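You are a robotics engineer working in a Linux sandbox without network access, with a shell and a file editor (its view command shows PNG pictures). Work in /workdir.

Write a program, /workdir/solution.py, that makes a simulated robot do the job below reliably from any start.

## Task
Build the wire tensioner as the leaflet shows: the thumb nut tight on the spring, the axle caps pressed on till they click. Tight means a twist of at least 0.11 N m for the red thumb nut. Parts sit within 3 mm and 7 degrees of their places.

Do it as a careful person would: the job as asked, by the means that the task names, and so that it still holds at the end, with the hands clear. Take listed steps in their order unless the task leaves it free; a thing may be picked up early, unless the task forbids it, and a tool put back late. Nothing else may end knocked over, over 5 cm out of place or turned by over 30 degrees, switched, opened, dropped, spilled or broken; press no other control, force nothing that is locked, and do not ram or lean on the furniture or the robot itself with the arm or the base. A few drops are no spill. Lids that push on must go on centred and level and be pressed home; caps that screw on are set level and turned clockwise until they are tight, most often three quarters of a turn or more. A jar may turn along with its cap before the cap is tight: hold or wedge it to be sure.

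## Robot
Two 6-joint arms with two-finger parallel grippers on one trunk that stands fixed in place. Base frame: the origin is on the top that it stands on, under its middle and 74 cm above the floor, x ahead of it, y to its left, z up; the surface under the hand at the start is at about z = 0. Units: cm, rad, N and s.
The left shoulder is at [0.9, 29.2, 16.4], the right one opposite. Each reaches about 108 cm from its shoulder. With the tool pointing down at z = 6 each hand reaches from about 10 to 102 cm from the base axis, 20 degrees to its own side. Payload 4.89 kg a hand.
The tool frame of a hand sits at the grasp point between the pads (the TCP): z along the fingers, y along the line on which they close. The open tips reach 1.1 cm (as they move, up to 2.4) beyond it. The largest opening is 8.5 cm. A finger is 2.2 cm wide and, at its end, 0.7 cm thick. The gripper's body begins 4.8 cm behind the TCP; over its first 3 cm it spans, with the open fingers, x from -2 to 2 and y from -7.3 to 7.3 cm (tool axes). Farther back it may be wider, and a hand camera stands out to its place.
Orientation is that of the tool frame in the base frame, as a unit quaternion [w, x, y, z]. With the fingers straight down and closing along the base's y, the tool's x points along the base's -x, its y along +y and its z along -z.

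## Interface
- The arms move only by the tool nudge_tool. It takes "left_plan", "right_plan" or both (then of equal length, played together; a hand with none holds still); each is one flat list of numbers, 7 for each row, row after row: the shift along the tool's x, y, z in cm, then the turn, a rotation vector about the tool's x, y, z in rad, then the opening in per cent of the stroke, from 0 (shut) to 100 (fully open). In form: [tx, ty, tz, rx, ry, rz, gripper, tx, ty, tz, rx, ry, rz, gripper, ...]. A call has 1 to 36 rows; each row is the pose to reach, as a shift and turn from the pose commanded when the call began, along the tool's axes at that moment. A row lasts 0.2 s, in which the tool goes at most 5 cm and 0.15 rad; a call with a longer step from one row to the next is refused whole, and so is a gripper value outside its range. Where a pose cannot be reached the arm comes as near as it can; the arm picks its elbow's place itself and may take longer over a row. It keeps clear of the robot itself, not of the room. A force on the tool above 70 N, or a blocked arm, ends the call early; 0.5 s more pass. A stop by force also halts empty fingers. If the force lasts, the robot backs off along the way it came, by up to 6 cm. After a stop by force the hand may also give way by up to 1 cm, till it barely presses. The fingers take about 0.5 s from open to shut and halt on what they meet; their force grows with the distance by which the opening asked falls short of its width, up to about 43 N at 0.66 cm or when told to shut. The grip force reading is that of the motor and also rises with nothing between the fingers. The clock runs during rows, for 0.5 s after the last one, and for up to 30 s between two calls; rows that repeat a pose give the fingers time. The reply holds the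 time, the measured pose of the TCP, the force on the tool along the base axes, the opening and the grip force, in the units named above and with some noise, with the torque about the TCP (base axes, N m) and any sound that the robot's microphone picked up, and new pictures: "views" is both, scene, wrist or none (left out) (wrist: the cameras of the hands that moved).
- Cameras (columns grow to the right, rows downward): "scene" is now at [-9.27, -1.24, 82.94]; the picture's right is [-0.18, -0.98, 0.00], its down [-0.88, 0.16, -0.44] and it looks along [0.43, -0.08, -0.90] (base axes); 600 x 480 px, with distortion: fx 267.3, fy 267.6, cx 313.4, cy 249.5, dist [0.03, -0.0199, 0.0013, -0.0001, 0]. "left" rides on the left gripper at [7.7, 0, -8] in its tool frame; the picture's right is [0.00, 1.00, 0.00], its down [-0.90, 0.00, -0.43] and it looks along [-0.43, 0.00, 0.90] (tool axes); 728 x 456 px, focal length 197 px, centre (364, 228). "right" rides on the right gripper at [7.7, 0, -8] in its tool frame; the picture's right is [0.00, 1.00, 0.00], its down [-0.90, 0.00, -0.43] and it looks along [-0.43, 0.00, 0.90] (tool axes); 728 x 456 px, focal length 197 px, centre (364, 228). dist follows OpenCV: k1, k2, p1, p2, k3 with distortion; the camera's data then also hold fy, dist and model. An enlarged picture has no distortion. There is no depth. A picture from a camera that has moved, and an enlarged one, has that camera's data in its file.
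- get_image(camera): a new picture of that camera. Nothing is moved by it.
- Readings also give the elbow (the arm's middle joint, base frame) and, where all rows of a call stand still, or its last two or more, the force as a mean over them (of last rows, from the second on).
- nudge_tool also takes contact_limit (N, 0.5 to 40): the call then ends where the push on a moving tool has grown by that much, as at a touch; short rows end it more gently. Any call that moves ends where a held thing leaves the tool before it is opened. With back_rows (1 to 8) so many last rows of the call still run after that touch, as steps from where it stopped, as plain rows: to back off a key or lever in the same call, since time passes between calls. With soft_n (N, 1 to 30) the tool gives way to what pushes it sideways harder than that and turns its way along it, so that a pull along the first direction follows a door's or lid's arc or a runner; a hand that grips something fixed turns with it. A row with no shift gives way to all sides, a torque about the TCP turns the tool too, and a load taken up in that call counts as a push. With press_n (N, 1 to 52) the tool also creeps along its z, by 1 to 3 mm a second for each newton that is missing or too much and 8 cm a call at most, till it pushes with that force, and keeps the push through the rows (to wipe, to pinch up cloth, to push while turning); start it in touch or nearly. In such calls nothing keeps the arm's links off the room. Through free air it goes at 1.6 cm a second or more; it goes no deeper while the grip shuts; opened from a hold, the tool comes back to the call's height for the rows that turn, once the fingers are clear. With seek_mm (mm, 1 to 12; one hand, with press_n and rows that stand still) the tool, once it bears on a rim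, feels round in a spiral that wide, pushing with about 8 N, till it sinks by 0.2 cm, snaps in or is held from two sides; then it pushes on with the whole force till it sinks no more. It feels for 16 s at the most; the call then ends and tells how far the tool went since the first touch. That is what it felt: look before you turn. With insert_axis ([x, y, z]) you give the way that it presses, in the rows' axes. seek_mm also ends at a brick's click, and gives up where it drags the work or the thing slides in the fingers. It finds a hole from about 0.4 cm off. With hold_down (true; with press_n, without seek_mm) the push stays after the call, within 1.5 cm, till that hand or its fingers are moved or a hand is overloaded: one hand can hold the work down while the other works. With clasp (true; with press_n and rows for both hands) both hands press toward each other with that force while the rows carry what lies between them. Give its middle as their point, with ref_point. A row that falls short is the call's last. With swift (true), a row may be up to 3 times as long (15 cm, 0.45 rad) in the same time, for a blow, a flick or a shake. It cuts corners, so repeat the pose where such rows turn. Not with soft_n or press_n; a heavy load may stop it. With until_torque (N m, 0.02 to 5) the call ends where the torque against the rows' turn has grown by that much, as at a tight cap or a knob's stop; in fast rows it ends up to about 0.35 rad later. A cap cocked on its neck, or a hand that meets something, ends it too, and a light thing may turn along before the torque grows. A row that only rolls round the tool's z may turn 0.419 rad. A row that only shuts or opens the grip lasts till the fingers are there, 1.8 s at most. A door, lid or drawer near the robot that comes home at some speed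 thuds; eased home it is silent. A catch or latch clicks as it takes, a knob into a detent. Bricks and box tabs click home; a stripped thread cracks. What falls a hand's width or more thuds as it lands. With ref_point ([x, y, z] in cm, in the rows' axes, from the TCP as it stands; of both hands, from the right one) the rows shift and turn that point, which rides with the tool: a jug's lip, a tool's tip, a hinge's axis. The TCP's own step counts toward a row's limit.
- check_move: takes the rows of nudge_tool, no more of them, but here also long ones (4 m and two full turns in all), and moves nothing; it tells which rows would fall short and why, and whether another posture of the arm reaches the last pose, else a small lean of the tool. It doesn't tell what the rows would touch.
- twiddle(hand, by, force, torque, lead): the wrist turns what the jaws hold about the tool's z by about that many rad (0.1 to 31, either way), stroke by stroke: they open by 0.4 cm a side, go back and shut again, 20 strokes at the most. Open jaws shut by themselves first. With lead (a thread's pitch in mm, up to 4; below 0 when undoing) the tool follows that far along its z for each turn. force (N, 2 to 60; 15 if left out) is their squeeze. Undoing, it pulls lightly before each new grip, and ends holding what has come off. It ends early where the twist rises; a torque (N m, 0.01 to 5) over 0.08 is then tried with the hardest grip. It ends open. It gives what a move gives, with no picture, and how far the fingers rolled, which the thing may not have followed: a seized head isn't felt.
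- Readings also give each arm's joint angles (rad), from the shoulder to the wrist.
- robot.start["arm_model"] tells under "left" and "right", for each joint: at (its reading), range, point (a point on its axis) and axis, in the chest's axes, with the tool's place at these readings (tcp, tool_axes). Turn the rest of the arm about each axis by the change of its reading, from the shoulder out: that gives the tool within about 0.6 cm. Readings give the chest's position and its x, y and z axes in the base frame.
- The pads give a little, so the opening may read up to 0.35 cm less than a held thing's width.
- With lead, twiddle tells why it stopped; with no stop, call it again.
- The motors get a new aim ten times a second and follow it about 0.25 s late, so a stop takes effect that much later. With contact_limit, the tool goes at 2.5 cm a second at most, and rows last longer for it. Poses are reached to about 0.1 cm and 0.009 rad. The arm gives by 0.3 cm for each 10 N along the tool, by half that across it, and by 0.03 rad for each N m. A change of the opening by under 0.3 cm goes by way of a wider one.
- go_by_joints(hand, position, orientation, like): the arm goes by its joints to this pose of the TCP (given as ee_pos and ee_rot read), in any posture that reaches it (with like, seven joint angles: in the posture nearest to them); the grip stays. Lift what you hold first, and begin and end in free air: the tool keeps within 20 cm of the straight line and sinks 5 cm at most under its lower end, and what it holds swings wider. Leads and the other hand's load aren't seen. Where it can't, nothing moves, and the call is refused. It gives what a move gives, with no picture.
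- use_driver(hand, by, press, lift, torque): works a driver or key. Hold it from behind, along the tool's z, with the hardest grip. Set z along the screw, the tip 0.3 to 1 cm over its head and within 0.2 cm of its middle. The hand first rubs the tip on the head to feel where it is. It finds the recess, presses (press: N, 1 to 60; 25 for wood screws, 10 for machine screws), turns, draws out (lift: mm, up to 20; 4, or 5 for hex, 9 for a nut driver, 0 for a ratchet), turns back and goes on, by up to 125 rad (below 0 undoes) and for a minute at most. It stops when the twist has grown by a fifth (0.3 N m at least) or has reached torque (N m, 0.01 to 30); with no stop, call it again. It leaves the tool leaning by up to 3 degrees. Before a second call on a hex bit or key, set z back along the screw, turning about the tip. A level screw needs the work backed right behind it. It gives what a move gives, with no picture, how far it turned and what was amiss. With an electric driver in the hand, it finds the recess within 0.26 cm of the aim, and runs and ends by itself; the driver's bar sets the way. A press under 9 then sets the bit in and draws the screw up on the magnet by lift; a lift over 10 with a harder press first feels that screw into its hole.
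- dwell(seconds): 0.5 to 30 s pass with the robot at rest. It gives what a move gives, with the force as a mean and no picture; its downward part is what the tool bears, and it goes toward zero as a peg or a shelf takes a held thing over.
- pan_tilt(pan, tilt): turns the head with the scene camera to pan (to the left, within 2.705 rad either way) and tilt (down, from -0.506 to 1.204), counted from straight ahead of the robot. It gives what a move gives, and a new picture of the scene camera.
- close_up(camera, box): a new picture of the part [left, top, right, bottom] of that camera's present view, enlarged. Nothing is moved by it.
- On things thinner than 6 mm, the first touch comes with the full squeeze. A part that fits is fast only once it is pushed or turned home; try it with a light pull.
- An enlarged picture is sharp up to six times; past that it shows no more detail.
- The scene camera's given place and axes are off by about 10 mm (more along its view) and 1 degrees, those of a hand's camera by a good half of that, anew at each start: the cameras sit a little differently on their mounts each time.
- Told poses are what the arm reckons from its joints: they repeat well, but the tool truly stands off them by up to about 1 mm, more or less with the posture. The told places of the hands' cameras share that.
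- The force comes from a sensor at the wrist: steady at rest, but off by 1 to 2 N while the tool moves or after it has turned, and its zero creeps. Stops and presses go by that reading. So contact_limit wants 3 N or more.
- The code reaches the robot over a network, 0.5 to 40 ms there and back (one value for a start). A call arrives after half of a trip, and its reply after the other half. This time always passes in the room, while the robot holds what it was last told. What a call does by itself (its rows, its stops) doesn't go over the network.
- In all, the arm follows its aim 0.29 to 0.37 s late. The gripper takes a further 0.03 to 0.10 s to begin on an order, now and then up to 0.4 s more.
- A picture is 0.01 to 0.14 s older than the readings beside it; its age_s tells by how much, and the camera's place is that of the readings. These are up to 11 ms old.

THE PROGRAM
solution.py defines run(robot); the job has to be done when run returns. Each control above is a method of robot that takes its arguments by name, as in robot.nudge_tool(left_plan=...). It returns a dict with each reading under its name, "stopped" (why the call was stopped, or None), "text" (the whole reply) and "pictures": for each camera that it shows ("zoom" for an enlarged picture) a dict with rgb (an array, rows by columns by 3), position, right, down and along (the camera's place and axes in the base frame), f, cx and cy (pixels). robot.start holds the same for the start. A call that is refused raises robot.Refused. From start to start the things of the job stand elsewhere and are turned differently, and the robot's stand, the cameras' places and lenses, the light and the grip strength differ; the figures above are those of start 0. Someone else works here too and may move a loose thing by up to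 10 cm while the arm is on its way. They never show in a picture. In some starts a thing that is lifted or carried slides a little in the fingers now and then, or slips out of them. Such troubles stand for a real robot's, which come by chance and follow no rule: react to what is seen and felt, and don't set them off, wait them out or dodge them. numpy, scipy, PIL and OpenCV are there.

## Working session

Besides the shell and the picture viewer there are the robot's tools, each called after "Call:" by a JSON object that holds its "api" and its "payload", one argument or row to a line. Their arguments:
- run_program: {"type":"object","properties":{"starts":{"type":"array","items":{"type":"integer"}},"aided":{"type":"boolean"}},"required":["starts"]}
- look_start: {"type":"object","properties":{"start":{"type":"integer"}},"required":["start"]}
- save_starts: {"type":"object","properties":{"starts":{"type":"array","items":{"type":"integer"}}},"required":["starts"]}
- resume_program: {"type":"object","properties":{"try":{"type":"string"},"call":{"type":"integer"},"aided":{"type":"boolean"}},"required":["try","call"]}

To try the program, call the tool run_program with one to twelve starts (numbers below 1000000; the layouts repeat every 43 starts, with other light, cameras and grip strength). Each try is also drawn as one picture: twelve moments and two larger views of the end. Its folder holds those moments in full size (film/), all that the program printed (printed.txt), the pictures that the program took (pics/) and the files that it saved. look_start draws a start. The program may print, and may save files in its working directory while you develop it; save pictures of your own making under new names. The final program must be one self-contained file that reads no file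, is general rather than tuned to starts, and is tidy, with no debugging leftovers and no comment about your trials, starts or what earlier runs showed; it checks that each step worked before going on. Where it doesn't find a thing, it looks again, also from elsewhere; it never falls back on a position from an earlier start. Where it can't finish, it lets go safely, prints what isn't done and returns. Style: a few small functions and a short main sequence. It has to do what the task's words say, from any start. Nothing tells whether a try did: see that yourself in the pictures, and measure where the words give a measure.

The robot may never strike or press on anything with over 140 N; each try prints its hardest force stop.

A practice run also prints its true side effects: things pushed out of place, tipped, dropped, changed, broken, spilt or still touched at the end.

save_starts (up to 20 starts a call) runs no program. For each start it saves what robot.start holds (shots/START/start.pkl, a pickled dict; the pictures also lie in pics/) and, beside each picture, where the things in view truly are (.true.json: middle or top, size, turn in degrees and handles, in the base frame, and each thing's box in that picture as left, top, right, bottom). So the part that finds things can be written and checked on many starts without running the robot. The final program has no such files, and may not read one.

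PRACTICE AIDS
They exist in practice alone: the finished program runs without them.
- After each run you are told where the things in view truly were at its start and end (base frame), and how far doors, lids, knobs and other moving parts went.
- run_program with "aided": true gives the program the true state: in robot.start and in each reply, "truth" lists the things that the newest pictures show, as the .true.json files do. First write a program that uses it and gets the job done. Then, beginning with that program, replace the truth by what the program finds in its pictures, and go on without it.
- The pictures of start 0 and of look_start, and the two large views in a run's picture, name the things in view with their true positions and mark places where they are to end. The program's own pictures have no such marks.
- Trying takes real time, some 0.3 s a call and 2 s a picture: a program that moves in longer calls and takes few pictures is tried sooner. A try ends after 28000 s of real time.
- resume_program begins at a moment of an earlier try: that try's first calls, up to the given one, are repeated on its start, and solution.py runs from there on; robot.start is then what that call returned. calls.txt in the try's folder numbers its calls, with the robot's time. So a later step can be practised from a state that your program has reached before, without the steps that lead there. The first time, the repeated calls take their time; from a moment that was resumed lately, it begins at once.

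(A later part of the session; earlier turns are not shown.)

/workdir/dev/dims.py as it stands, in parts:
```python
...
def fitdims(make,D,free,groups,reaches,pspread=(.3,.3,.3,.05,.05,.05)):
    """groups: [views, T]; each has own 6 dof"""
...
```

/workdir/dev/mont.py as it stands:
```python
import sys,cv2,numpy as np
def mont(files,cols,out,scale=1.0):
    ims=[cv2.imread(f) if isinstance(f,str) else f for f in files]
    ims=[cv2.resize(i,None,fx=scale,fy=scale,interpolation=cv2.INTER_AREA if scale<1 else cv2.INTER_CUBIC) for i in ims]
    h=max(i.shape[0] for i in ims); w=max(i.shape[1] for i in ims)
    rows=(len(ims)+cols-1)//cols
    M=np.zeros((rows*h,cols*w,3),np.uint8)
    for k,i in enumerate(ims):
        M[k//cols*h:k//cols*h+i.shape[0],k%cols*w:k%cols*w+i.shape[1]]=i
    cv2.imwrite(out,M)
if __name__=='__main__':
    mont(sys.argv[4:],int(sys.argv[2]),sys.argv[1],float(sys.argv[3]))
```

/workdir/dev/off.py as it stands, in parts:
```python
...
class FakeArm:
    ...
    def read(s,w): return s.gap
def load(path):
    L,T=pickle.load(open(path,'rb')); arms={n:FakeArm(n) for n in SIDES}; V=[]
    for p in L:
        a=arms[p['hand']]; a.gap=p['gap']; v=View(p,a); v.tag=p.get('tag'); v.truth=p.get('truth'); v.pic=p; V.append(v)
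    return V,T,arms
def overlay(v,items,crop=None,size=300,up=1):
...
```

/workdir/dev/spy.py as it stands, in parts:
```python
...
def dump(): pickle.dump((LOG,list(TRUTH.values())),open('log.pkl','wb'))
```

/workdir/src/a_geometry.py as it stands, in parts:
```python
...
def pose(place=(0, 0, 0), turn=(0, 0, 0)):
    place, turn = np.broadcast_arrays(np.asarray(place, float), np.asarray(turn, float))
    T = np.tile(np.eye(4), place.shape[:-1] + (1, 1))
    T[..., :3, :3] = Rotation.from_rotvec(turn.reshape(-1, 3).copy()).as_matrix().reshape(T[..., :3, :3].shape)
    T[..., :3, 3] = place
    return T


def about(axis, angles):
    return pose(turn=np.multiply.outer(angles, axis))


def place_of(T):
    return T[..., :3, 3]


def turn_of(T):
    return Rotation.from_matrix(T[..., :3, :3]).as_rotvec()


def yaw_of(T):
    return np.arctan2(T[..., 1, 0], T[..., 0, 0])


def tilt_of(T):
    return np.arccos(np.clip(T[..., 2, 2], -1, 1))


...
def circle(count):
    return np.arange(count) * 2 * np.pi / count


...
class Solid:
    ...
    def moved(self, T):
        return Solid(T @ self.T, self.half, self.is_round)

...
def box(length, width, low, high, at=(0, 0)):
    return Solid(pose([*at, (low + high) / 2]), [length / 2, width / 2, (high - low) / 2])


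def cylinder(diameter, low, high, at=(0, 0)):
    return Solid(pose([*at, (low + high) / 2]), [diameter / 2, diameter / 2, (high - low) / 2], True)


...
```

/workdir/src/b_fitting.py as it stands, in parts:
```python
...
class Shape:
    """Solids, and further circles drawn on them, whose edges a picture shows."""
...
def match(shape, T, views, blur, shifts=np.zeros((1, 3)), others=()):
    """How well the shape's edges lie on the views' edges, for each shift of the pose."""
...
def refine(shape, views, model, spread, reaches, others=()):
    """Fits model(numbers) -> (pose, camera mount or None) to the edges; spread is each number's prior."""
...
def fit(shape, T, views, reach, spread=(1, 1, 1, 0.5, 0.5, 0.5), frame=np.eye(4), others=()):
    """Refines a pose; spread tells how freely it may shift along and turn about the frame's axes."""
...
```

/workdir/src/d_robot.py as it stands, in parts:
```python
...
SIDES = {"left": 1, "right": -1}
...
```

```bash
cd /workdir; cat src/d_robot.py; cat dev/spy.py dev/c2.py dev/off.py dev/dims.py
```

```text
# ---------------------------------------------------------------- the robot's body

SIDES = {"left": 1, "right": -1}
BASE_X, BASE_Y, SHOULDER_Z = 6.0, 42.0, 16.4
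UPPER_ARM, FOREARM, SIDE_STEP, WRIST_STEP, HAND_LENGTH = 42.5, 39.2, 13.4, 10.0, 24.2
FULL_GAP, FINGER_HALF_WIDTH = 8.5, 1.1
ROLL_LIMIT, ELBOW_LIMIT = 2.95, 47.5
PARK_AZIMUTH, PARK_REACH, PARK_HEIGHT = -1.8, 22.0, 71.0
DOWN = about(Y, np.pi)
CAMERA = pose([7.68, 0, -7.97]) @ about(Y, -0.4445) @ about(Z, np.pi / 2)
MAST = [cylinder(11, 0, 5.5), cylinder(8, 0, 10), box(16, 5.6, 9.3, 12), box(22, 22, 70, 95, (-10, 0)),
        cylinder(4.6, 0, 66).moved(pose([-1, 0, 10], -0.15 * Y))]
BASES = [cylinder(diameter, 0, high, (BASE_X, side * BASE_Y))
         for side in SIDES.values() for diameter, high in ((15.4, 4), (13, 24))]


def tip_reach(gap):
    """How far the finger tips stand out beyond the TCP."""
    return np.interp(gap, [2.1, 3.4, 4.7, 6.4, 8.5], [2.41, 2.33, 2.14, 1.77, 1.1])


def finger_balls(gap):
    """Balls (x, y, z, radius) in the tool frame that cover the pads."""
    y, tip = gap / 2, tip_reach(gap)
    balls = [(x, y + dy, tip, 0) for x in np.linspace(-1, 1, 5) * FINGER_HALF_WIDTH for dy in (0, 0.7)]
    balls += [(x, y + 0.55, tip - back, 0.65) for x in (-0.55, 0.55) for back in (0.9, 1.9, 2.9)]
    return np.concatenate([balls, np.array(balls) * [1, -1, 1, 1]])


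def hand_balls(gap):
    """Balls in the tool frame that cover the links, the gripper's body, the camera and the wrist."""
    knuckle = np.array([0, gap / 2 + 1.4, tip_reach(gap) - 4.9, 1.9])
    side = np.concatenate([np.linspace(knuckle, [0, 5.6, -7.8, 1.9], 4), [(0, 1.5, -7.8, 3)]])
    middle = [(0, 0, z, 4.3) for z in (-10.5, -14, -17.5, -21)] + [(7.9, 0, -9.5, 2.8), (5, 0, -12, 2.2)]
    return np.concatenate([side, side * [1, -1, 1, 1], middle])


def gripper_solids(gap):
    """What of the gripper hides things from its camera, in the tool frame."""
    y, tip = gap / 2, tip_reach(gap)
    return [box(4.4, 8, -14, -4.6)] + [solid for side in (-1, 1) for solid in (
        box(2.4, 1.3, tip - 4, tip + 0.1, (0, side * (y + 0.65))), box(4.0, 4.5, -9, tip - 3.7, (0, side * (y + 1.75))))]


def in_base(T, balls):
    points = apply(T, balls[:, :3])
    return np.concatenate([points, np.broadcast_to(balls[:, 3:], points.shape[:-1] + (1,))], -1)


class Posture:
    """Where the links of an arm are for a stack of tool poses."""

    def __init__(self, side, T):
        self.shoulder = np.array([BASE_X, side * BASE_Y, SHOULDER_Z])
        self.wrist = place_of(T) - HAND_LENGTH * T[:, :3, 2]
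        dx, dy, _ = (self.wrist - self.shoulder).T
        self.azimuth = np.arctan2(side * dy, dx) + np.arcsin(SIDE_STEP / np.maximum(np.hypot(dx, dy), SIDE_STEP))
        c, s = np.cos(self.azimuth), np.sin(self.azimuth)
        ahead, self.inward = np.stack([c, side * s, 0 * c], 1), np.stack([s, -side * c, 0 * c], 1)
        outward = unit(side * np.cross(self.inward, T[:, :3, 2]))
        self.roll = np.arctan2((outward * T[:, :3, 1]).sum(1), -(outward * T[:, :3, 0]).sum(1))
        self.knob = self.wrist - WRIST_STEP * outward
        self.forearm_end = self.knob - SIDE_STEP * self.inward
        reach, rise = ((self.forearm_end - self.shoulder) * ahead).sum(1), self.knob[:, 2] - SHOULDER_Z
        span = np.hypot(reach, rise)
        lift = np.arctan2(rise, reach) + np.arccos(
            np.clip((UPPER_ARM ** 2 + span ** 2 - FOREARM ** 2) / (2 * UPPER_ARM * span), -1, 1))
        self.elbow = self.shoulder + UPPER_ARM * (np.cos(lift)[:, None] * ahead + np.sin(lift)[:, None] * Z)
        self.possible = ((np.abs(self.roll) < ROLL_LIMIT) & (span > 16) & (span < 80.6) & (reach > 8)
                         & (side * self.elbow[:, 1] < ELBOW_LIMIT))

    @staticmethod
    def chain(start, end, count, radius):
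        points = np.linspace(start, end, count, axis=1)
        return np.concatenate([points, np.full(points.shape[:-1] + (1,), radius)], -1)

    def upper_balls(self):
        joint = self.shoulder + SIDE_STEP * self.inward
        return np.concatenate([self.chain(self.shoulder + 0 * joint, joint, 4, 7.0),
                               self.chain(joint, self.elbow + SIDE_STEP * self.inward, 10, 6.0)], 1)

    def lower_balls(self):
        return np.concatenate([self.chain(self.wrist, self.knob, 3, 5.6),
                               self.chain(self.knob, self.forearm_end, 3, 5.6),
                               self.chain(self.forearm_end, self.elbow, 9, 5.2)], 1)


def polar_pose(side, azimuth, reach, height):
    """The tool pointing down with its camera toward the arm's base; the azimuth counts outward."""
    c, s = np.cos(azimuth), np.sin(azimuth)
    place = [BASE_X + reach * c + SIDE_STEP * s, side * (BASE_Y + reach * s - SIDE_STEP * c), height]
    return pose(place, side * azimuth * Z) @ DOWN


def ball_gaps(these, those):
    between = norm(these[..., :, None, :3] - those[..., None, :, :3], axis=-1)
    return (between - these[..., :, None, 3] - those[..., None, :, 3]).min((-1, -2))


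def line(side, start, end, step=4.0):
    """Poses from start to end, rolling the way that the wrist's range allows."""
    ends = Posture(side, np.array([start, end]))
    natural = side * np.diff(ends.azimuth)[0] - np.diff(ends.roll)[0]
    w, _, _, z = np.roll(Rotation.from_matrix(end[:3, :3] @ start[:3, :3].T).as_quat(), 1)
    swing = natural + wrap(2 * np.arctan2(z, w) - natural)
    lean = turn_of(about(Z, -swing) @ end @ inv(start))
    shift = place_of(end) - place_of(start)
    count = int(max(norm(shift) / step, (abs(swing) + norm(lean)) / 0.13)) + 1
    share = np.arange(1, count + 1) / count
    path = about(Z, share * swing) @ about(lean, share) @ start
    path[:, :3, 3] = place_of(start) + np.outer(share, shift)
    return path


class Arm:
    """One arm with its gripper and its camera."""

    def __init__(self, robot, name):
        self.robot, self.name, self.side = robot, name, SIDES[name]
        self.mount, self.calibrated = np.eye(4), False
        self.opening = FULL_GAP
        self.reply = robot.start

    def read(self, what):
        return self.reply[f"{self.name}_{what}"]

    @property
    def tool(self):
        T = pose(self.read("ee_pos"))
        T[:3, :3] = Rotation.from_quat(np.roll(self.read("ee_rot"), -1)).as_matrix()
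        return T

    def rows(self, path):
        local = inv(self.tool) @ np.array(path)
        grip = np.full((len(local), 1), np.clip(100 * self.opening / FULL_GAP, 0, 100))
        return {f"{self.name}_plan": np.hstack([place_of(local), turn_of(local), grip]).ravel().tolist()}

    def follow(self, path, **options):
        """Goes through the poses and tells why it stopped, if it did."""
        path = [*path, path[-1]]
        for first in range(0, len(path), 20):
            self.reply = self.robot.nudge_tool(**self.rows(path[first:first + 20]), **options)
            if self.reply["stopped"]:
                return self.reply["stopped"]
        return None

    def straight(self, goal, step=4.0, **options):
        return self.follow(line(self.side, self.tool, goal, step), **options)

    def grip(self, opening):
        self.opening = opening
        self.follow([self.tool] * 3)

    def sweep(self, *stations):
        """Goes round its own base through stations (azimuth, reach, height)."""
        path = [self.tool]
        for station in stations:
            path += list(line(self.side, path[-1], polar_pose(self.side, *station)))
        if self.follow(path[1:]) or norm(place_of(self.tool - path[-1])) > 2:
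            raise Trouble(f"the {self.name} arm was held up")

    def azimuth(self):
        return Posture(self.side, self.tool[None]).azimuth[0]

    def park(self):
        if self.tool[2, 3] < 40:
            self.straight(pose((40 - self.tool[2, 3]) * Z) @ self.tool)
        azimuth = self.azimuth()
        self.sweep((azimuth, 36, 54), *[(a, PARK_REACH, PARK_HEIGHT) for a in np.linspace(azimuth, PARK_AZIMUTH, 10)])

    def unpark(self):
        self.sweep(*[(a, PARK_REACH, PARK_HEIGHT) for a in np.linspace(PARK_AZIMUTH, -0.7, 5)],
                   (-0.7, 34, 56), (-0.7, 40, 38))

    def view(self, target=None, radius=None):
        """A picture of the hand camera: the whole of it, or enlarged round a target."""
        if target is None:
            return View(self.robot.get_image(camera=self.name)["pictures"][self.name], self)
        x, y, z = apply(inv(self.tool @ CAMERA @ self.mount), target)
        whole = self.robot.start["pictures"][self.name]
        size = np.array(whole["rgb"].shape[1::-1])
        half = size * np.clip(whole["f"] * radius * norm([x, y, z]) / z ** 2 / size[1], 1 / 12, 1 / 2)
        middle = np.clip(size / 2 + whole["f"] * np.array([x, y]) / z, half, size - half)
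        frame = [int(round(v)) for v in (*(middle - half), *(middle + half))]
        return View(self.robot.close_up(camera=self.name, box=frame)["pictures"]["zoom"], self)

import pickle,time
LOG=[]; TRUTH={}; LOGF=open('log.txt','w')
np.set_printoptions(precision=3,suppress=True,linewidth=170)
def say(*a): print(*a,file=LOGF,flush=True)
_View=View
class View(_View):
    def __init__(s,pic,arm):
        s.pic=dict(pic,hand=arm.name,gap=arm.read('finger_gap'),mount=arm.mount.copy(),n=len(LOG)); LOG.append(s.pic); _View.__init__(s,pic,arm)
class Spy:
    def __init__(s,robot): s.robot=robot; s.n=0; s.note(robot.start)
    def note(s,r):
        for t in r.get('truth') or []: TRUTH[(t['name'],tuple(t['centre']))]=t
    def __getattr__(s,n):
        if n in('start','Refused'): return getattr(s.robot,n)
        def f(**k):
            r=getattr(s.robot,n)(**k); s.note(r); s.n+=1
            if r.get('stopped'): say('   STOP',s.n,n,r['stopped'][:150])
            return r
        return f
def dump(): pickle.dump((LOG,list(TRUTH.values())),open('log.pkl','wb'))
def run(robot):
    spy=Spy(robot)
    arms=[Arm(spy,n) for n in SIDES]
    for a in arms: a.park()
    spy.get_image(camera='scene')
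    for a in arms:
        a.unpark()
        a.straight(pose([27,-a.side*10,32])@DOWN); a.view().pic['tag']='over'
        pl=[t for t in TRUTH.values() if t['name']=='tensioner plate'][0]['centre']; PL=pose([*pl[:2],0],-np.pi/2*Z); pl=np.array([*pl[:2],1.5])
        for yaw,pitch,roll,dx in((0,0,0,2),(-1.6,0,0,2),(-3,0,0,2),(0,.45,0,-2),(1.5,0,0,2),(0,-.3,0,3)):
            T=pose(pl)@about(Z,a.side*yaw)@DOWN@about(Y,pitch)@pose([-dx,0,-12.5])
            a.straight(T); a.view(pl,8.5).pic['tag']='plate'
        if a.side>0:
          for yaw,pitch in((0,-.3),(-1.57,-.5),(1.57,-.4),(-3.1,0)):
            a.straight(pose(pl+14*Z)@about(Z,yaw)@DOWN)
            a.straight(pose(pl+[0,0,10.5])@about(Z,yaw)@DOWN@about(Y,pitch)@pose([3,0,0]))
            a.view(pl,8.5).pic['tag']='plate2'
            for c,r in(([-3,1.4,5],3.6),([2.2,-1.8,3],2),([5.6,2.1,3],2),([-6.6,-2.5,2.5],2)): a.view(apply(PL,c),r).pic['tag']='plate2'
        a.straight(pose(pl+[0,0,16])@DOWN)
        for t in list(TRUTH.values()):
            c=np.array(t['centre'])
            if t['size'][0]>5 or (c[1]>0)==(a.side>0): continue
            n=0
            for yaw in np.array([0,2.2,-2.2,1.1,-1.1,3.1]):
                T=pose(c)@about(Z,yaw)@DOWN@pose([1,0,-(5.5 if n else 10)])
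                hb=hand_balls(8.5)
                obs=MAST+BASES+[box(18,12,0,8.5).moved(PL),box(30,50,0,27,(pl[0]+33,pl[1]))]
                P=Posture(a.side,T[None]); B=np.concatenate([in_base(T,hb),in_base(T,finger_balls(8.5)),P.lower_balls()[0]])
                if not P.possible[0] or (distance(obs,B[:,:3])-B[:,3]).min()<0.3 or n>2: continue
                n+=1
                U=T.copy(); U[2,3]=14
                a.straight(U); a.straight(T); v=a.view(c,2.5); v.pic['tag']=t['name']; v.pic['truth']=t; a.straight(U)
            a.straight(pose(pl+[0,0,16])@DOWN)
        G=pose(pl+[0,0,12])@DOWN
        a.straight(G)
        for k in range(5): a.straight(G); say('same',place_of(a.tool-G),turn_of(a.tool@inv(G)))
        for k in range(4): a.follow([a.tool]); say('hold',place_of(a.tool-G))
        for k in range(4): a.reply=spy.dwell(seconds=.5); say('dwell',place_of(a.tool-G))
        for k in range(6):
            G=pose(-.3*Z)@G; a.follow([G]*4); say('step',place_of(a.tool-G),turn_of(a.tool@inv(G)))
        a.park()
    dump()
import pickle,sys,glob,time
sys.path.insert(0,'/workdir/dev')
for f in sorted(glob.glob('/workdir/src/*.py')): exec(compile(open(f).read(),f,'exec'))
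from mont import mont
np.set_printoptions(precision=3,suppress=True,linewidth=170)
class FakeArm:
    def __init__(s,name): s.name=name; s.mount=np.eye(4); s.gap=8.5; s.side=SIDES[name]
    def read(s,w): return s.gap
def load(path):
    L,T=pickle.load(open(path,'rb')); arms={n:FakeArm(n) for n in SIDES}; V=[]
    for p in L:
        a=arms[p['hand']]; a.gap=p['gap']; v=View(p,a); v.tag=p.get('tag'); v.truth=p.get('truth'); v.pic=p; V.append(v)
    return V,T,arms
def overlay(v,items,crop=None,size=300,up=1):
    im=cv2.cvtColor(v.rgb.astype(np.uint8),cv2.COLOR_RGB2BGR)
    if crop is not None:
        c=v.project(np.array(crop[0],float)); r=crop[1]*v.scale(np.array(crop[0],float)); up=size/(2*r); o=c-r
        im=cv2.warpAffine(im,np.array([[up,0,-o[0]*up],[0,up,-o[1]*up]]),(size,size),flags=cv2.INTER_CUBIC)
    else:
        o=np.zeros(2); im=cv2.warpAffine(im,np.array([[up,0,0],[0,up,0]],float),(int(728*up),int(456*up)),flags=cv2.INTER_CUBIC)
    for sh,T in items:
        for q in (drawn(sh,T,v,())[1]-o)*up: cv2.circle(im,(int(q[0]*16),int(q[1]*16)),12,(255,0,255),-1,cv2.LINE_AA,4)
    return im
def ray(v,u,w): return v.camera[:3,:3]@np.array([*(np.array([u,w])-v.centre)/v.f,1])
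def tri(obs):
    M=np.zeros((3,3));b=np.zeros(3)
    for v,u,w in obs:
        d=unit(ray(v,u,w)); P=np.eye(3)-np.outer(d,d); M+=P;b+=P@place_of(v.camera)
    return np.linalg.solve(M,b)
exec(open('/workdir/dev/off.py').read())
class Frozen(Shape):
    """same point counts whatever the dims"""
    def __init__(s,*a,counts=None,**k):
        s.rec=[] if counts is None else None; s.counts=counts; s.i=0; Shape.__init__(s,*a,**k); s.i0=s.i
    def cnt(s,n):
        if s.counts is None: s.rec.append(n); return n
        s.i+=1; return s.counts[s.i-1]
    def ring(s,T,radius):
        angles=circle(s.cnt(max(12,int(2*np.pi*radius/s.spacing)))); o=np.stack([np.cos(angles),np.sin(angles),0*angles],1)
        return np.stack([apply(T,radius*o),np.cross(Z,o)@T[:3,:3].T],1)
    def edge(s,T,a,b):
        n=s.cnt(max(1,int(norm(b-a)/s.spacing))) if not hasattr(s,'i0') else 12
        return np.stack([apply(T,a+np.outer((np.arange(n)+.5)/n,b-a)),np.tile(T[:3,:3]@unit(b-a),(n,1))],1)
    def all(s,eye):
        pieces=[s.fixed]
        for solid in s.solids:
            x,y,_=apply(inv(solid.T),eye)
            if solid.is_round:
                for angle in np.arctan2(y,x)+np.array([-1,1])*np.arccos(min(1,solid.half[0]/np.hypot(x,y))):
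                    fl=solid.half*[np.cos(angle),np.sin(angle),1]; pieces.append(s.edge(solid.T,fl*[1,1,-1],fl))
        return np.concatenate(pieces)
    def outline(s,T,view,others=()):
        eye=apply(inv(T),place_of(view.camera)); e=s.all(eye)
        s.mask=~hidden(e[:,0],eye,s.solids)&view.shows(apply(T,e[:,0]),others)
        return e[s.mask,0],e[s.mask,1]
def fitdims(make,D,free,groups,reaches,pspread=(.3,.3,.3,.05,.05,.05)):
    """groups: [views, T]; each has own 6 dof"""
    D=dict(D)
    for reach in reaches:
        a,k=make(D); sh=Frozen(*a,**k)
        alt=[]
        for key in free:
            a,k=make({**D,key:D[key]+1e-3}); alt.append(Frozen(*a,counts=sh.rec,**k))
        n=len(free)+6*len(groups); H=np.zeros((n,n)); g=np.zeros(n); R=[]
        for gi,(views,T) in enumerate(groups):
            for v in views:
                pts,pix,nor,w=nearest_edges(sh,T,v,reach,())
                if not len(pts): continue
                eye=apply(inv(T),place_of(v.camera))
                f=lambda P,T:((v.project(apply(T,P))-pix)*nor).sum(1)
                r=f(pts,T); J=np.zeros((len(r),n))
                for i,s2 in enumerate(alt): J[:,i]=(f(s2.all(eye)[sh.mask,0],T)-r)/1e-3
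                for i,e in enumerate(np.eye(6)*1e-4): J[:,len(free)+6*gi+i]=(f(pts,T@pose(e[:3],e[3:]))-r)/1e-4
                W=w/(1+(r/.4)**2)**2; H+=(J.T*W)@J; g+=(J.T*W)@r
        H+=np.diag(np.r_[np.full(len(free),.3**-2),np.tile(np.array(pspread)**-2.,len(groups))])
        d=-np.linalg.solve(H,g)
        for i,key in enumerate(free): D[key]+=d[i]
        for gi,gr in enumerate(groups): e=d[len(free)+6*gi:][:6]; gr[1]=gr[1]@pose(e[:3],e[3:])
    return {k:round(float(v),3) for k,v in D.items()}
```

```bash
cd /workdir; cat dev/m3.py dev/m2.py; python3 - <<'E'
import pickle
L,T=pickle.load(open('runs/007_start11/log.pkl','rb'))
print([(i,p['hand'][0],p.get('tag')) for i,p in enumerate(L)])
for t in T: print(t)
E
ls runs; ls start0/pics
```

```text
exec(open('/workdir/dev/dims.py').read())
D=dict(h=1.4,sx=-3.0,sy=1.4,sd=3.6,sh=1.9,pd=.5,td=.6,tz=6,ph=8.2,ax=2.2,ay=-1.8,bx=5.6,by=2.2,cd=1.1,ch=2.1,ad=.56,ah=4.65,kx=-6.6,ky=-2.45,kw=1.4,kl=1.85,kh=3.0,hw=.8,hl=1.3,L=16,W=10,fd=.42,fh=4.72)
def make(D,sp=.1):
    d=type('d',(),D)
    S=[box(d.L,d.W,0,d.h),cylinder(d.sd,d.h,d.sh,(d.sx,d.sy)),cylinder(d.pd,d.sh,d.tz,(d.sx,d.sy)),cylinder(d.td,d.tz,d.ph-.07,(d.sx,d.sy)),box(d.kw,d.kl,d.h,d.kh,(d.kx,d.ky))]
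    M=[box(d.hw,d.hl,d.h+.1,d.kh,(d.kx,d.ky))]
    for at in((d.ax,d.ay),(d.bx,d.by)): S+=[cylinder(d.cd,d.h,d.ch,at),cylinder(d.ad,d.ch,d.ah,at)]; M+=[cylinder(d.fd,d.ah-.3,d.fh,at)]
    return (S,),dict(marks=M,spacing=sp)
V,T,arms=load('runs/007_start11/log.pkl')
P=[v for v in V if v.tag in('plate','plate2') and v.arm.name=='left']
arms['left'].mount=pickle.load(open('dev/cal.pkl','rb'))[11,'left']@pose([0,-.086,-.18])@pose([0,0,0])
T0=pose([27,4,0],-np.pi/2*Z); m0=arms['left'].mount
def model(n): return pose([n[0],n[1],0])@T0@about(Z,n[2]), m0@pose(n[3:6],n[6:9])
a,k=make(D); Tp,arms['left'].mount=refine(Shape(*a,**k),P,model,[1,1,.1,1,1,1,.02,.02,.02],[.6,.4,.3,.2,.1,.1])
G=[[[v],Tp] for v in P[:6]]+[[P[6+5*i:11+5*i],Tp] for i in range(4)]
D=fitdims(make,D,[k for k in D if k not in('L','W')],G,[.2,.2,.15,.15,.1,.1,.07,.07,.05,.05,.05,.04,.04,.04]); print(D)
for g in G: print(place_of(inv(Tp)@g[1]),turn_of(inv(Tp)@g[1]))
a,k=make(D); sh=Shape(*a,**k)
mont([overlay(g[0][i+1],[(sh,g[1])],(apply(Tp,c),r),330) for g in G[6:9] for i,(c,r) in enumerate((([-3,1.4,5],3.6),([2.2,-1.8,3.2],1.7),([5.6,2.2,3.2],1.7),([-6.6,-2.5,2.5],1.6)))],4,'dev/a.png')
exec(open('/workdir/dev/off.py').read())
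D=dict(h=1.2,sx=-3.0,sy=1.4,sd=3.6,sh=1.7,pd=.6,ph=8.2,ax=2.2,ay=-1.8,bx=5.6,by=2.1,cd=1.1,ch=1.8,ad=.6,ah=4.4,kx=-6.6,ky=-2.5,kw=1.5,kl=2.0,kh=3.0,hw=.8,hl=1.3,L=16,W=10,td=.45)
def make(D,sp=.15):
    d=type('d',(),D)
    S=[box(d.L,d.W,0,d.h),cylinder(d.sd,d.h,d.sh,(d.sx,d.sy)),cylinder(d.pd,d.sh,d.ph-.07,(d.sx,d.sy)),box(d.kw,d.kl,d.h,d.kh,(d.kx,d.ky))]
    for at in((d.ax,d.ay),(d.bx,d.by)): S+=[cylinder(d.cd,d.h,d.ch,at),cylinder(d.ad,d.ch,d.ah,at)]
    return Shape(S,marks=[box(d.hw,d.hl,d.h+.1,d.kh,(d.kx,d.ky))],spacing=sp)
sets=[];cal={}
for s in(0,7,11,17):
    V,T,arms=load(f'runs/006_start{s}/log.pkl')
    c=[t for t in T if t['name']=='tensioner plate'][0]['centre']
    for n in SIDES:
        P=[v for v in V if v.tag=='plate' and v.arm.name==n]
        T0=pose([c[0],c[1],0],-np.pi/2*Z)
        def model(n): return pose([n[0],n[1],0])@T0@about(Z,n[2]), pose(n[3:6],n[6:9])
        Tp,m=refine(make(D,.3),P,model,[1,1,.1,1,1,1,.02,.02,.02],[1.5,1.2,1,.8,.6,.4,.3,.2,.1,.1,.05,.05]); arms[n].mount=m
        print(s,n,place_of(Tp-T0),round(yaw_of(Tp)+np.pi/2,4),place_of(m),turn_of(m),match(make(D),Tp,P,.03))
        sets.append([P,Tp]); cal[s,n]=m
pickle.dump(cal,open('dev/cal.pkl','wb'))
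def score(D): 
    sh=make(D); return np.mean([match(sh,Tp,P,.025)[0]*sum(len(sh.outline(Tp,v)[0]) for v in P[:1]) for P,Tp in sets[::2]+sets[3:4]])
for it in range(2):
    for k in D:
        g=D[k]+(np.arange(-4,5)*.05 if it==0 else np.arange(-3,4)*.02)
        sc=[score({**D,k:x}) for x in g]; D[k]=round(float(g[np.argmax(sc)]),3)
    print(D,score(D),flush=True)
    for st in sets:
        P,T0=st; m0=P[0].arm.mount
        def model(n): return pose([n[0],n[1],0])@T0@about(Z,n[2]), m0@pose(n[3:6],n[6:9])
        st[1],P[0].arm.mount=refine(make(D),P,model,[1,1,.1,1,1,1,.02,.02,.02],[.2,.1,.05,.05])
sh=make(D)
P,Tp=sets[2]
mont([overlay(v,[(sh,Tp)],(apply(Tp,c),r),330) for v in (P[0],P[2],P[5]) for c,r in(([-3,1.4,4.5],3.2),([2.2,-1.8,3],1.6),([5.6,2.1,3],1.6),([-6.6,-2.5,2.5],1.6))],4,'dev/a.png')
[(0, 'l', 'over'), (1, 'l', 'plate'), (2, 'l', 'plate'), (3, 'l', 'plate'), (4, 'l', 'plate'), (5, 'l', 'plate'), (6, 'l', 'plate'), (7, 'l', 'plate2'), (8, 'l', 'plate2'), (9, 'l', 'plate2'), (10, 'l', 'plate2'), (11, 'l', 'plate2'), (12, 'l', 'plate2'), (13, 'l', 'plate2'), (14, 'l', 'plate2'), (15, 'l', 'plate2'), (16, 'l', 'plate2'), (17, 'l', 'plate2'), (18, 'l', 'plate2'), (19, 'l', 'plate2'), (20, 'l', 'plate2'), (21, 'l', 'plate2'), (22, 'l', 'plate2'), (23, 'l', 'plate2'), (24, 'l', 'plate2'), (25, 'l', 'plate2'), (26, 'l', 'plate2'), (27, 'l', 'large wire pulley'), (28, 'l', 'large wire pulley'), (29, 'l', 'large wire pulley'), (30, 'l', 'small wire pulley'), (31, 'l', 'wire guide'), (32, 'l', 'wire guide'), (33, 'l', 'axle cap'), (34, 'l', 'axle cap'), (35, 'l', 'axle cap'), (36, 'l', 'axle cap'), (37, 'l', 'axle cap'), (38, 'l', 'axle cap'), (39, 'r', 'over'), (40, 'r', 'plate'), (41, 'r', 'plate'), (42, 'r', 'plate'), (43, 'r', 'plate'), (44, 'r', 'plate'), (45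, 'r', 'plate'), (46, 'r', 'felt pad'), (47, 'r', 'felt pad'), (48, 'r', 'felt pad'), (49, 'r', 'felt pad'), (50, 'r', 'felt pad'), (51, 'r', 'felt pad'), (52, 'r', 'pressure disc'), (53, 'r', 'pressure disc'), (54, 'r', 'pressure disc'), (55, 'r', 'brake spring'), (56, 'r', 'brake spring'), (57, 'r', 'red thumb nut')]
{'name': 'felt pad', 'centre': [26.9, 35.9, 1.1], 'size': [3.4, 3.4, 0.9], 'yaw': 101.0, 'tilt': 25, 'foot_top_z': [-0.1, 2.4]}
{'name': 'felt pad', 'centre': [35.1, 24.3, 1.3], 'size': [3.4, 3.4, 0.9], 'yaw': 111.0, 'tilt': 0, 'foot_top_z': [0.8, 1.7]}
{'name': 'pressure disc', 'centre': [13.5, 15.9, 0.6], 'size': [3.6, 3.6, 1.2], 'yaw': 73.0, 'tilt': 0, 'foot_top_z': [0.0, 1.2]}
{'name': 'brake spring', 'centre': [17.6, 3.0, 0.9], 'size': [1.4, 1.4, 1.8], 'yaw': 68.0, 'tilt': 0, 'foot_top_z': [0.0, 1.8]}
{'name': 'large wire pulley', 'centre': [23.6, -22.9, 1.4], 'size': [4.4, 4.4, 1.2], 'yaw': -102.0, 'tilt': 0, 'foot_top_z': [0.8, 2.0]}
{'name': 'small wire pulley', 'centre': [2.5, -15.7, 0.6], 'size': [3.0, 3.0, 1.2], 'yaw': 11.0, 'tilt': 0, 'foot_top_z': [0.0, 1.2]}
{'name': 'wire guide', 'centre': [34.2, -30.3, 0.5], 'size': [1.0, 2.0, 3.6], 'yaw': -108.0, 'tilt': 90, 'foot_top_z': [0.0, 1.0]}
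{'name': 'red thumb nut', 'centre': [37.0, 9.8, 0.7], 'size': [2.4, 2.4, 1.3], 'yaw': -2.0, 'tilt': 0, 'foot_top_z': [0.0, 1.3]}
{'name': 'axle cap', 'centre': [36.3, -13.7, 1.6], 'size': [1.4, 1.4, 1.6], 'yaw': 137.0, 'tilt': 0, 'foot_top_z': [0.8, 2.4]}
{'name': 'axle cap', 'centre': [25.8, -29.4, 0.8], 'size': [1.4, 1.4, 1.6], 'yaw': 175.0, 'tilt': 0, 'foot_top_z': [0.0, 1.6]}
{'name': 'tensioner leaflet', 'centre': [52.5, 3.1, 13.3], 'size': [42.0, 19.3, 26.5], 'yaw': -89.0, 'tilt': 0, 'foot_top_z': [0.0, 26.5]}
{'name': 'pulley board', 'centre': [29.1, -16.0, 1.1], 'size': [20.0, 17.0, 2.1], 'yaw': -91.0, 'tilt': 0, 'foot_top_z': [0.0, 2.1]}
{'name': 'varnish tin', 'centre': [64.0, 57.0, 6.0], 'size': [10.0, 10.0, 12.0], 'yaw': -78.0, 'tilt': 0, 'foot_top_z': [0.0, 12.0]}
{'name': 'grease tin', 'centre': [66.0, -46.0, 3.0], 'size': [7.2, 7.2, 6.0], 'yaw': -78.0, 'tilt': 0, 'foot_top_z': [0.0, 6.0]}
{'name': 'flux tin', 'centre': [59.0, -54.0, 1.8], 'size': [5.6, 5.6, 3.5], 'yaw': -78.0, 'tilt': 0, 'foot_top_z': [0.0, 3.5]}
{'name': 'brake board', 'centre': [27.0, 25.5, 0.8], 'size': [20.0, 17.0, 1.6], 'yaw': -90.0, 'tilt': 0, 'foot_top_z': [0.0, 1.6]}
{'name': 'tensioner plate', 'centre': [27.0, 4.0, 4.1], 'size': [16.0, 10.0, 8.2], 'yaw': -90.0, 'tilt': 0, 'foot_top_z': [0.0, 8.2]}
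001_start0
003_start0
004_start0
005_start4
006_start0
006_start11
006_start17
006_start7
007_start11
007_start7
000_left.json
000_left.png
000_right.json
000_right.png
000_scene.json
000_scene.png
```

View /workdir/start0/pics/000_scene.png

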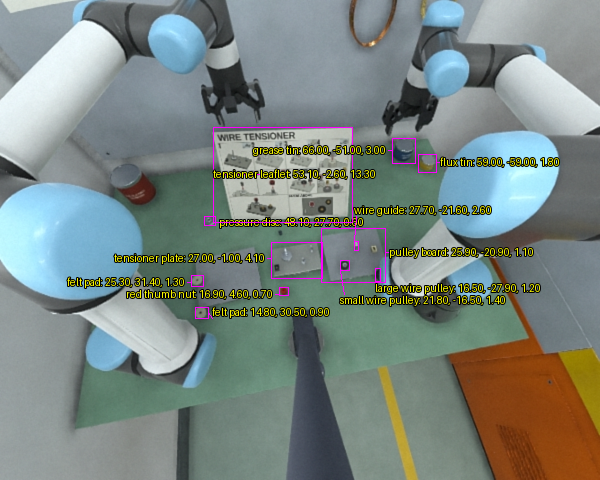

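```bash
cd /workdir; cat > dev/t4.py <<'E'
exec(open('/workdir/dev/off.py').read())
V,T,arms=load('runs/007_start11/log.pkl')
cal=pickle.load(open('dev/cal.pkl','rb'))
for n in SIDES: arms[n].mount=cal[11,n]
P=[v for v in V if v.truth]
mont([overlay(v,[],(v.truth['centre'],2.6 if v.truth['size'][0]>2.5 or v.tag=='wire guide' else 1.6),260) for v in P],5,'dev/a.png')
E
python3 dev/t4.py
```

```text
(no output)
```

View /workdir/dev/a.png

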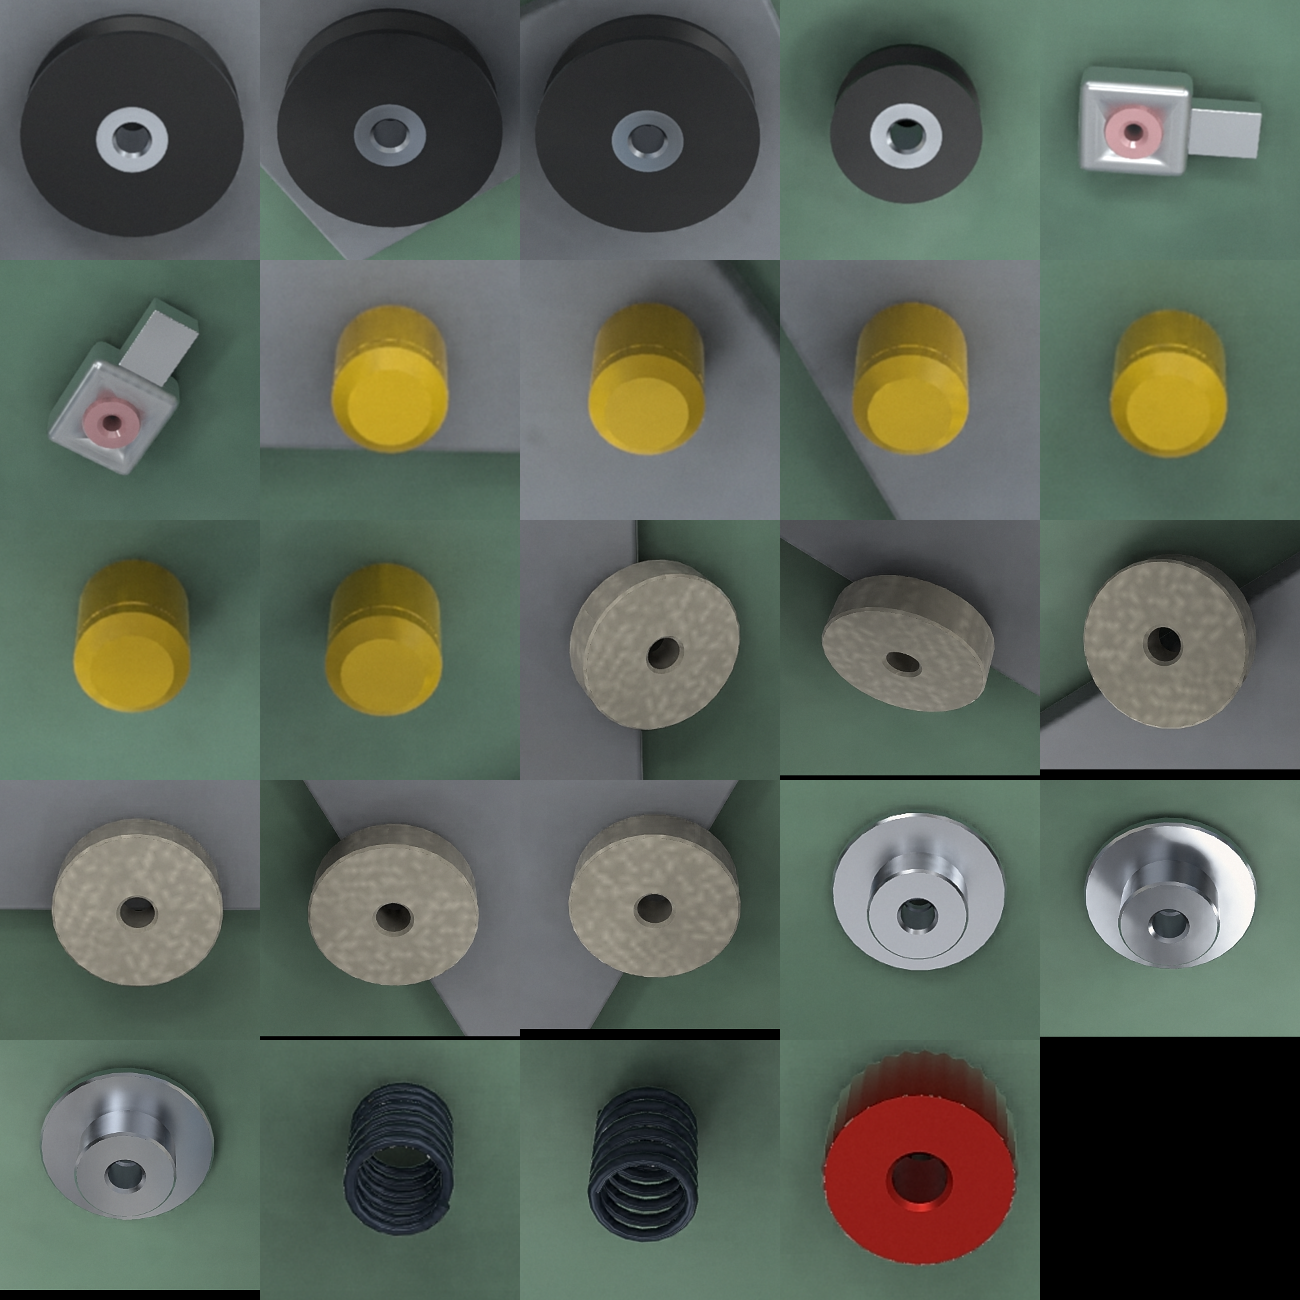

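```bash
cd /workdir; cat > dev/m4.py <<'E'
exec(open('/workdir/dev/dims.py').read())
D=dict(h=1.4,sx=-3.0,sy=1.4,sd=3.6,sh=2.0,pd=.52,td=.6,tz=6.1,ph=8.13,ax=2.2,ay=-1.8,bx=5.6,by=2.2,cd=1.17,ch=2.2,ad=.59,ah=4.63,kx=-6.6,ky=-2.42,kw=1.44,kl=1.85,kh=2.9,hw=.83,hl=1.25,L=16,W=10,fd=.42,fh=4.7)
def make(D,sp=.15):
    d=type('d',(),D)
    S=[box(d.L,d.W,0,d.h),cylinder(d.sd,d.h,d.sh,(d.sx,d.sy)),cylinder(d.pd,d.sh,d.tz,(d.sx,d.sy)),cylinder(d.td,d.tz,d.ph,(d.sx,d.sy)),box(d.kw,d.kl,d.h,d.kh,(d.kx,d.ky))]
    M=[box(d.hw,d.hl,d.h+.1,d.kh,(d.kx,d.ky))]
    for at in((d.ax,d.ay),(d.bx,d.by)): S+=[cylinder(d.cd,d.h,d.ch,at),cylinder(d.ad,d.ch,d.ah,at)]; M+=[cylinder(d.fd,d.ah-.3,d.fh,at)]
    return (S,),dict(marks=M,spacing=sp)
cal={}
a,k=make(D); sh=Shape(*a,**k)
old=pickle.load(open('dev/cal.pkl','rb'))
for s,f in((0,'006'),(7,'006'),(11,'007'),(17,'006')):
    V,T,arms=load(f'runs/{f}_start{s}/log.pkl')
    c=[t for t in T if t['name']=='tensioner plate'][0]['centre']
    for n in SIDES:
        P=[v for v in V if v.tag=='plate' and v.arm.name==n]
        T0=pose([c[0],c[1],0],-np.pi/2*Z); m0=old[s,n]
        for zfree in (1e-4,1):
            def model(n): return pose([n[0],n[1],n[9]])@T0@about(Z,n[2]), m0@pose(n[3:6],n[6:9])
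            Tp,m=refine(sh,P,model,[1,1,.1,1,1,1,.02,.02,.02,zfree],[.6,.4,.3,.2,.15,.1,.1,.07,.05,.05,.05]); arms[n].mount=m
            print(s,n,place_of(Tp-T0),round(yaw_of(Tp)+np.pi/2,4),place_of(m),turn_of(m),match(sh,Tp,P,.03))
            if zfree<1: cal[s,n]=m
pickle.dump(cal,open('dev/cal2.pkl','wb'))
E
time python3 dev/m4.py
```

```text
0 left [0.026 0.014 0.   ] 0.0019 [-0.221  0.156 -0.048] [-0.001  0.005 -0.006] [0.56]
0 left [0.027 0.011 0.057] 0.0015 [-0.204  0.218 -0.087] [ 0.001  0.004 -0.006] [0.565]
0 right [0.096 0.066 0.   ] -0.005 [ 0.038 -0.073 -0.053] [-0.005 -0.006 -0.006] [0.548]
0 right [0.099 0.061 0.066] -0.0048 [ 0.028 -0.003 -0.098] [-0.003 -0.006 -0.006] [0.558]
7 left [-0.022  0.07   0.   ] -0.0007 [-0.381  0.282  1.553] [-0.01  -0.001  0.   ] [0.555]
7 left [-0.019  0.07   0.067] -0.0005 [-0.381  0.326  1.497] [-0.009 -0.001 -0.   ] [0.574]
7 right [-0.141  0.063  0.   ] -0.0058 [ 0.143 -0.145 -1.893] [-0.008  0.007  0.005] [0.568]
7 right [-0.142  0.061  0.1  ] -0.0054 [ 0.154 -0.083 -1.976] [-0.008  0.007  0.005] [0.579]
11 left [0.032 0.047 0.   ] 0.0005 [ 0.265  0.561 -1.419] [ 0.001  0.008 -0.   ] [0.525]
11 left [0.032 0.042 0.115] 0.0003 [ 0.29   0.652 -1.507] [ 0.003  0.007 -0.001] [0.539]
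11 right [0.009 0.136 0.   ] 0.0038 [ 0.513 -0.369  0.457] [-0.002  0.005 -0.006] [0.552]
11 right [0.014 0.134 0.072] 0.0026 [ 0.497 -0.289  0.405] [ 0.001  0.006 -0.004] [0.561]
17 left [0.021 0.011 0.   ] 0.0019 [-0.399  0.186 -0.573] [-0.     0.001  0.002] [0.543]
17 left [0.019 0.006 0.151] 0.0029 [-0.341  0.268 -0.704] [ 0.    -0.001  0.   ] [0.576]
17 right [-0.039 -0.079  0.   ] -0.0004 [ 0.105 -0.145  0.638] [0.001 0.003 0.   ] [0.552]
17 right [-0.04  -0.081  0.11 ] 0.0009 [ 0.116 -0.027  0.564] [ 0.005  0.003 -0.002] [0.57]
real	0m11.901s
user	0m11.110s
sys	0m0.951s
```

```bash
cd /workdir; cat > dev/m5.py <<'E'
exec(open('/workdir/dev/dims.py').read())
cal=pickle.load(open('dev/cal2.pkl','rb'))
G={}
for s,f in((11,'007'),(0,'006'),(7,'006'),(17,'006')):
    V,T,arms=load(f'runs/{f}_start{s}/log.pkl')
    for n in SIDES: arms[n].mount=cal[s,n]
    for v in V:
        if v.truth: G.setdefault(v.tag,{}).setdefault((s,v.arm.name,tuple(v.truth['centre'])),[]).append(v)
def mk(f): return lambda D:f(type('d',(),D))
M={
'felt pad':(dict(d=3.4,h=.9,o=.74),lambda d:(([cylinder(d.d,-d.h/2,d.h/2)],),dict(rings=[(d.o,d.h/2)],spacing=.08))),
'pressure disc':(dict(d=3.6,f=-.35,hd=2,h=.6,o=.8),lambda d:(([cylinder(d.d,-.6,d.f),cylinder(d.hd,d.f,d.h)],),dict(rings=[(d.o,d.h)],spacing=.08))),
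'brake spring':(dict(d=1.4,h=1.7,o=1.05),lambda d:(([cylinder(d.d,-d.h/2,d.h/2)],),dict(rings=[(d.o,d.h/2)],spacing=.08))),
'large wire pulley':(dict(d=4.4,h=1.2,o=1.4,i=.8),lambda d:(([cylinder(d.d,-d.h/2,d.h/2)],),dict(rings=[(d.o,d.h/2),(d.i,d.h/2)],spacing=.08))),
'small wire pulley':(dict(d=3,h=1.2,o=1.4,i=.8),lambda d:(([cylinder(d.d,-d.h/2,d.h/2)],),dict(rings=[(d.o,d.h/2),(d.i,d.h/2)],spacing=.08))),
'red thumb nut':(dict(d=2.35,h=1.3,o=.8),lambda d:(([cylinder(d.d,-d.h/2,d.h/2)],),dict(rings=[(d.o,d.h/2)],spacing=.08))),
'axle cap':(dict(d=1.4,s=.6,o=1.0,h=.8),lambda d:(([cylinder(d.d,-.8,d.s),cylinder(d.o,d.s,d.h)],),dict(spacing=.08))),
'wire guide':(dict(t=1,w=2,n=-.4,tt=.6,tw=1,b=-1.8,e=1.1,ez=.7,ex=.55),lambda d:(([box(d.t,d.w,d.n,1.8),box(d.tt,d.tw,d.b,d.n),cylinder(d.e,-d.ex,d.ex).moved(pose(d.ez*Z,np.pi/2*Y))],),dict(spacing=.08))),
}
ims=[]
for name,(D,f) in M.items():
    make=mk(f); a,k=make(D); sh=Shape(*a,**k); groups=[]
    for key,vs in G[name].items():
        t=vs[0].truth
        if len(vs)<2 or (t['tilt']>3 and name!='wire guide'): continue
        T0=pose(t['centre'],np.radians(t['yaw'])*Z)
        if t['tilt']>3:
            c=[pose(t['centre'],a*Z)@about(Y,np.pi/2) for a in circle(36)]; T0=c[np.argmax([match(sh,x,vs,.08)[0] for x in c])]
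        T1=fit(sh,T0,vs,.4,(1,1,1,.05,.05,.05)); groups.append([vs,T1,t,key])
    D2=fitdims(make,D,list(D),gg:=[g[:2] for g in groups],[.2,.15,.15,.1,.1,.07,.07,.05,.05,.05]); print(name,D2)
    a,k=make(D2); sh=Shape(*a,**k)
    for g,h in zip(gg,groups): print('   ',h[3][:2],len(g[0]),place_of(g[1])-h[2]['centre'],round(tilt_of(g[1]),3),match(sh,g[1],g[0],.03),round(np.degrees(yaw_of(g[1]))),h[2]['yaw'])
    ims+=[overlay(v,[(sh,g[1])],(place_of(g[1]),t['size'][0]*.5+.7+(name=='wire guide')),260) for g in gg for v in g[0][:1]][:2]
mont(ims,5,'dev/a.png')
E
time python3 dev/m5.py
```

```text
felt pad {'d': 3.398, 'h': 0.807, 'o': 0.681}
    (11, 'right') 3 [ 0.018  0.14  -0.143] 0.008 [0.64] 111 111.0
    (0, 'right') 2 [ 0.069  0.048 -0.048] 0.037 [0.635] -178 -178.0
    (7, 'right') 2 [-0.087  0.065 -0.169] 0.006 [0.665] 4 4.0
    (17, 'right') 2 [-0.044 -0.146 -0.015] 0.016 [0.679] -93 -93.0
pressure disc {'d': 3.559, 'f': -0.566, 'hd': 1.982, 'h': 0.402, 'o': 0.802}
    (11, 'right') 3 [-0.027  0.144  0.137] 0.023 [0.58] 73 73.0
    (0, 'right') 2 [0.077 0.061 0.227] 0.009 [0.584] -47 -47.0
    (7, 'left') 2 [-0.066  0.073  0.081] 0.015 [0.652] -128 -128.0
brake spring {'d': 1.309, 'h': 1.709, 'o': 1.07}
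    (11, 'right') 2 [-0.058  0.103 -0.022] 0.017 [0.525] 68 68.0
    (0, 'right') 2 [ 0.185  0.124 -0.258] 0.049 [0.499] 117 117.0
    (7, 'right') 2 [-0.118  0.058  0.166] 0.039 [0.472] -25 -25.0
    (17, 'right') 2 [ 0.042 -0.063 -0.257] 0.048 [0.568] 127 127.0
large wire pulley {'d': 4.402, 'h': 1.208, 'o': 1.426, 'i': 0.787}
    (11, 'left') 3 [ 0.057  0.05  -0.07 ] 0.001 [0.637] -102 -102.0
small wire pulley {'d': 3.0, 'h': 1.145, 'o': 1.406, 'i': 0.789}
    (0, 'left') 2 [-0.007  0.025  0.02 ] 0.017 [0.622] 126 126.0
    (7, 'left') 2 [-0.054  0.073 -0.037] 0.014 [0.625] 109 109.0
red thumb nut {'d': 2.302, 'h': 1.131, 'o': 0.669}
    (0, 'right') 2 [ 0.121 -0.035  0.017] 0.048 [0.742] 128 128.0
    (7, 'right') 2 [-0.132  0.041  0.004] 0.015 [0.763] -57 -57.0
    (17, 'right') 2 [-0.064 -0.108  0.013] 0.038 [0.77] -105 -105.0
axle cap {'d': 1.4, 's': 0.537, 'o': 1.001, 'h': 0.757}
    (11, 'left') 3 [-0.02   0.014  0.016] 0.003 [0.625] 137 137.0
    (11, 'left') 3 [0.047 0.    0.004] 0.006 [0.603] 175 175.0
    (7, 'left') 2 [-0.026  0.1   -0.03 ] 0.001 [0.635] 8 8.0
    (17, 'left') 2 [0.032 0.045 0.03 ] 0.008 [0.699] 96 96.0
wire guide {'t': 0.929, 'w': 1.902, 'n': -0.402, 'tt': 0.577, 'tw': 1.005, 'b': -1.787, 'e': 1.154, 'ez': 0.731, 'ex': 0.559}
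    (11, 'left') 2 [-0.002  0.015 -0.096] 1.599 [0.559] 60 -108.0
    (0, 'left') 2 [ 0.036  0.031 -0.205] 0.008 [0.357] 92 92.0
    (7, 'left') 2 [-0.061  0.014 -0.176] 0.014 [0.427] -68 -68.0
    (17, 'left') 2 [-0.143  0.053  0.036] 0.049 [0.38] 7 7.0
real	0m9.376s
user	0m6.678s
sys	0m2.894s
```

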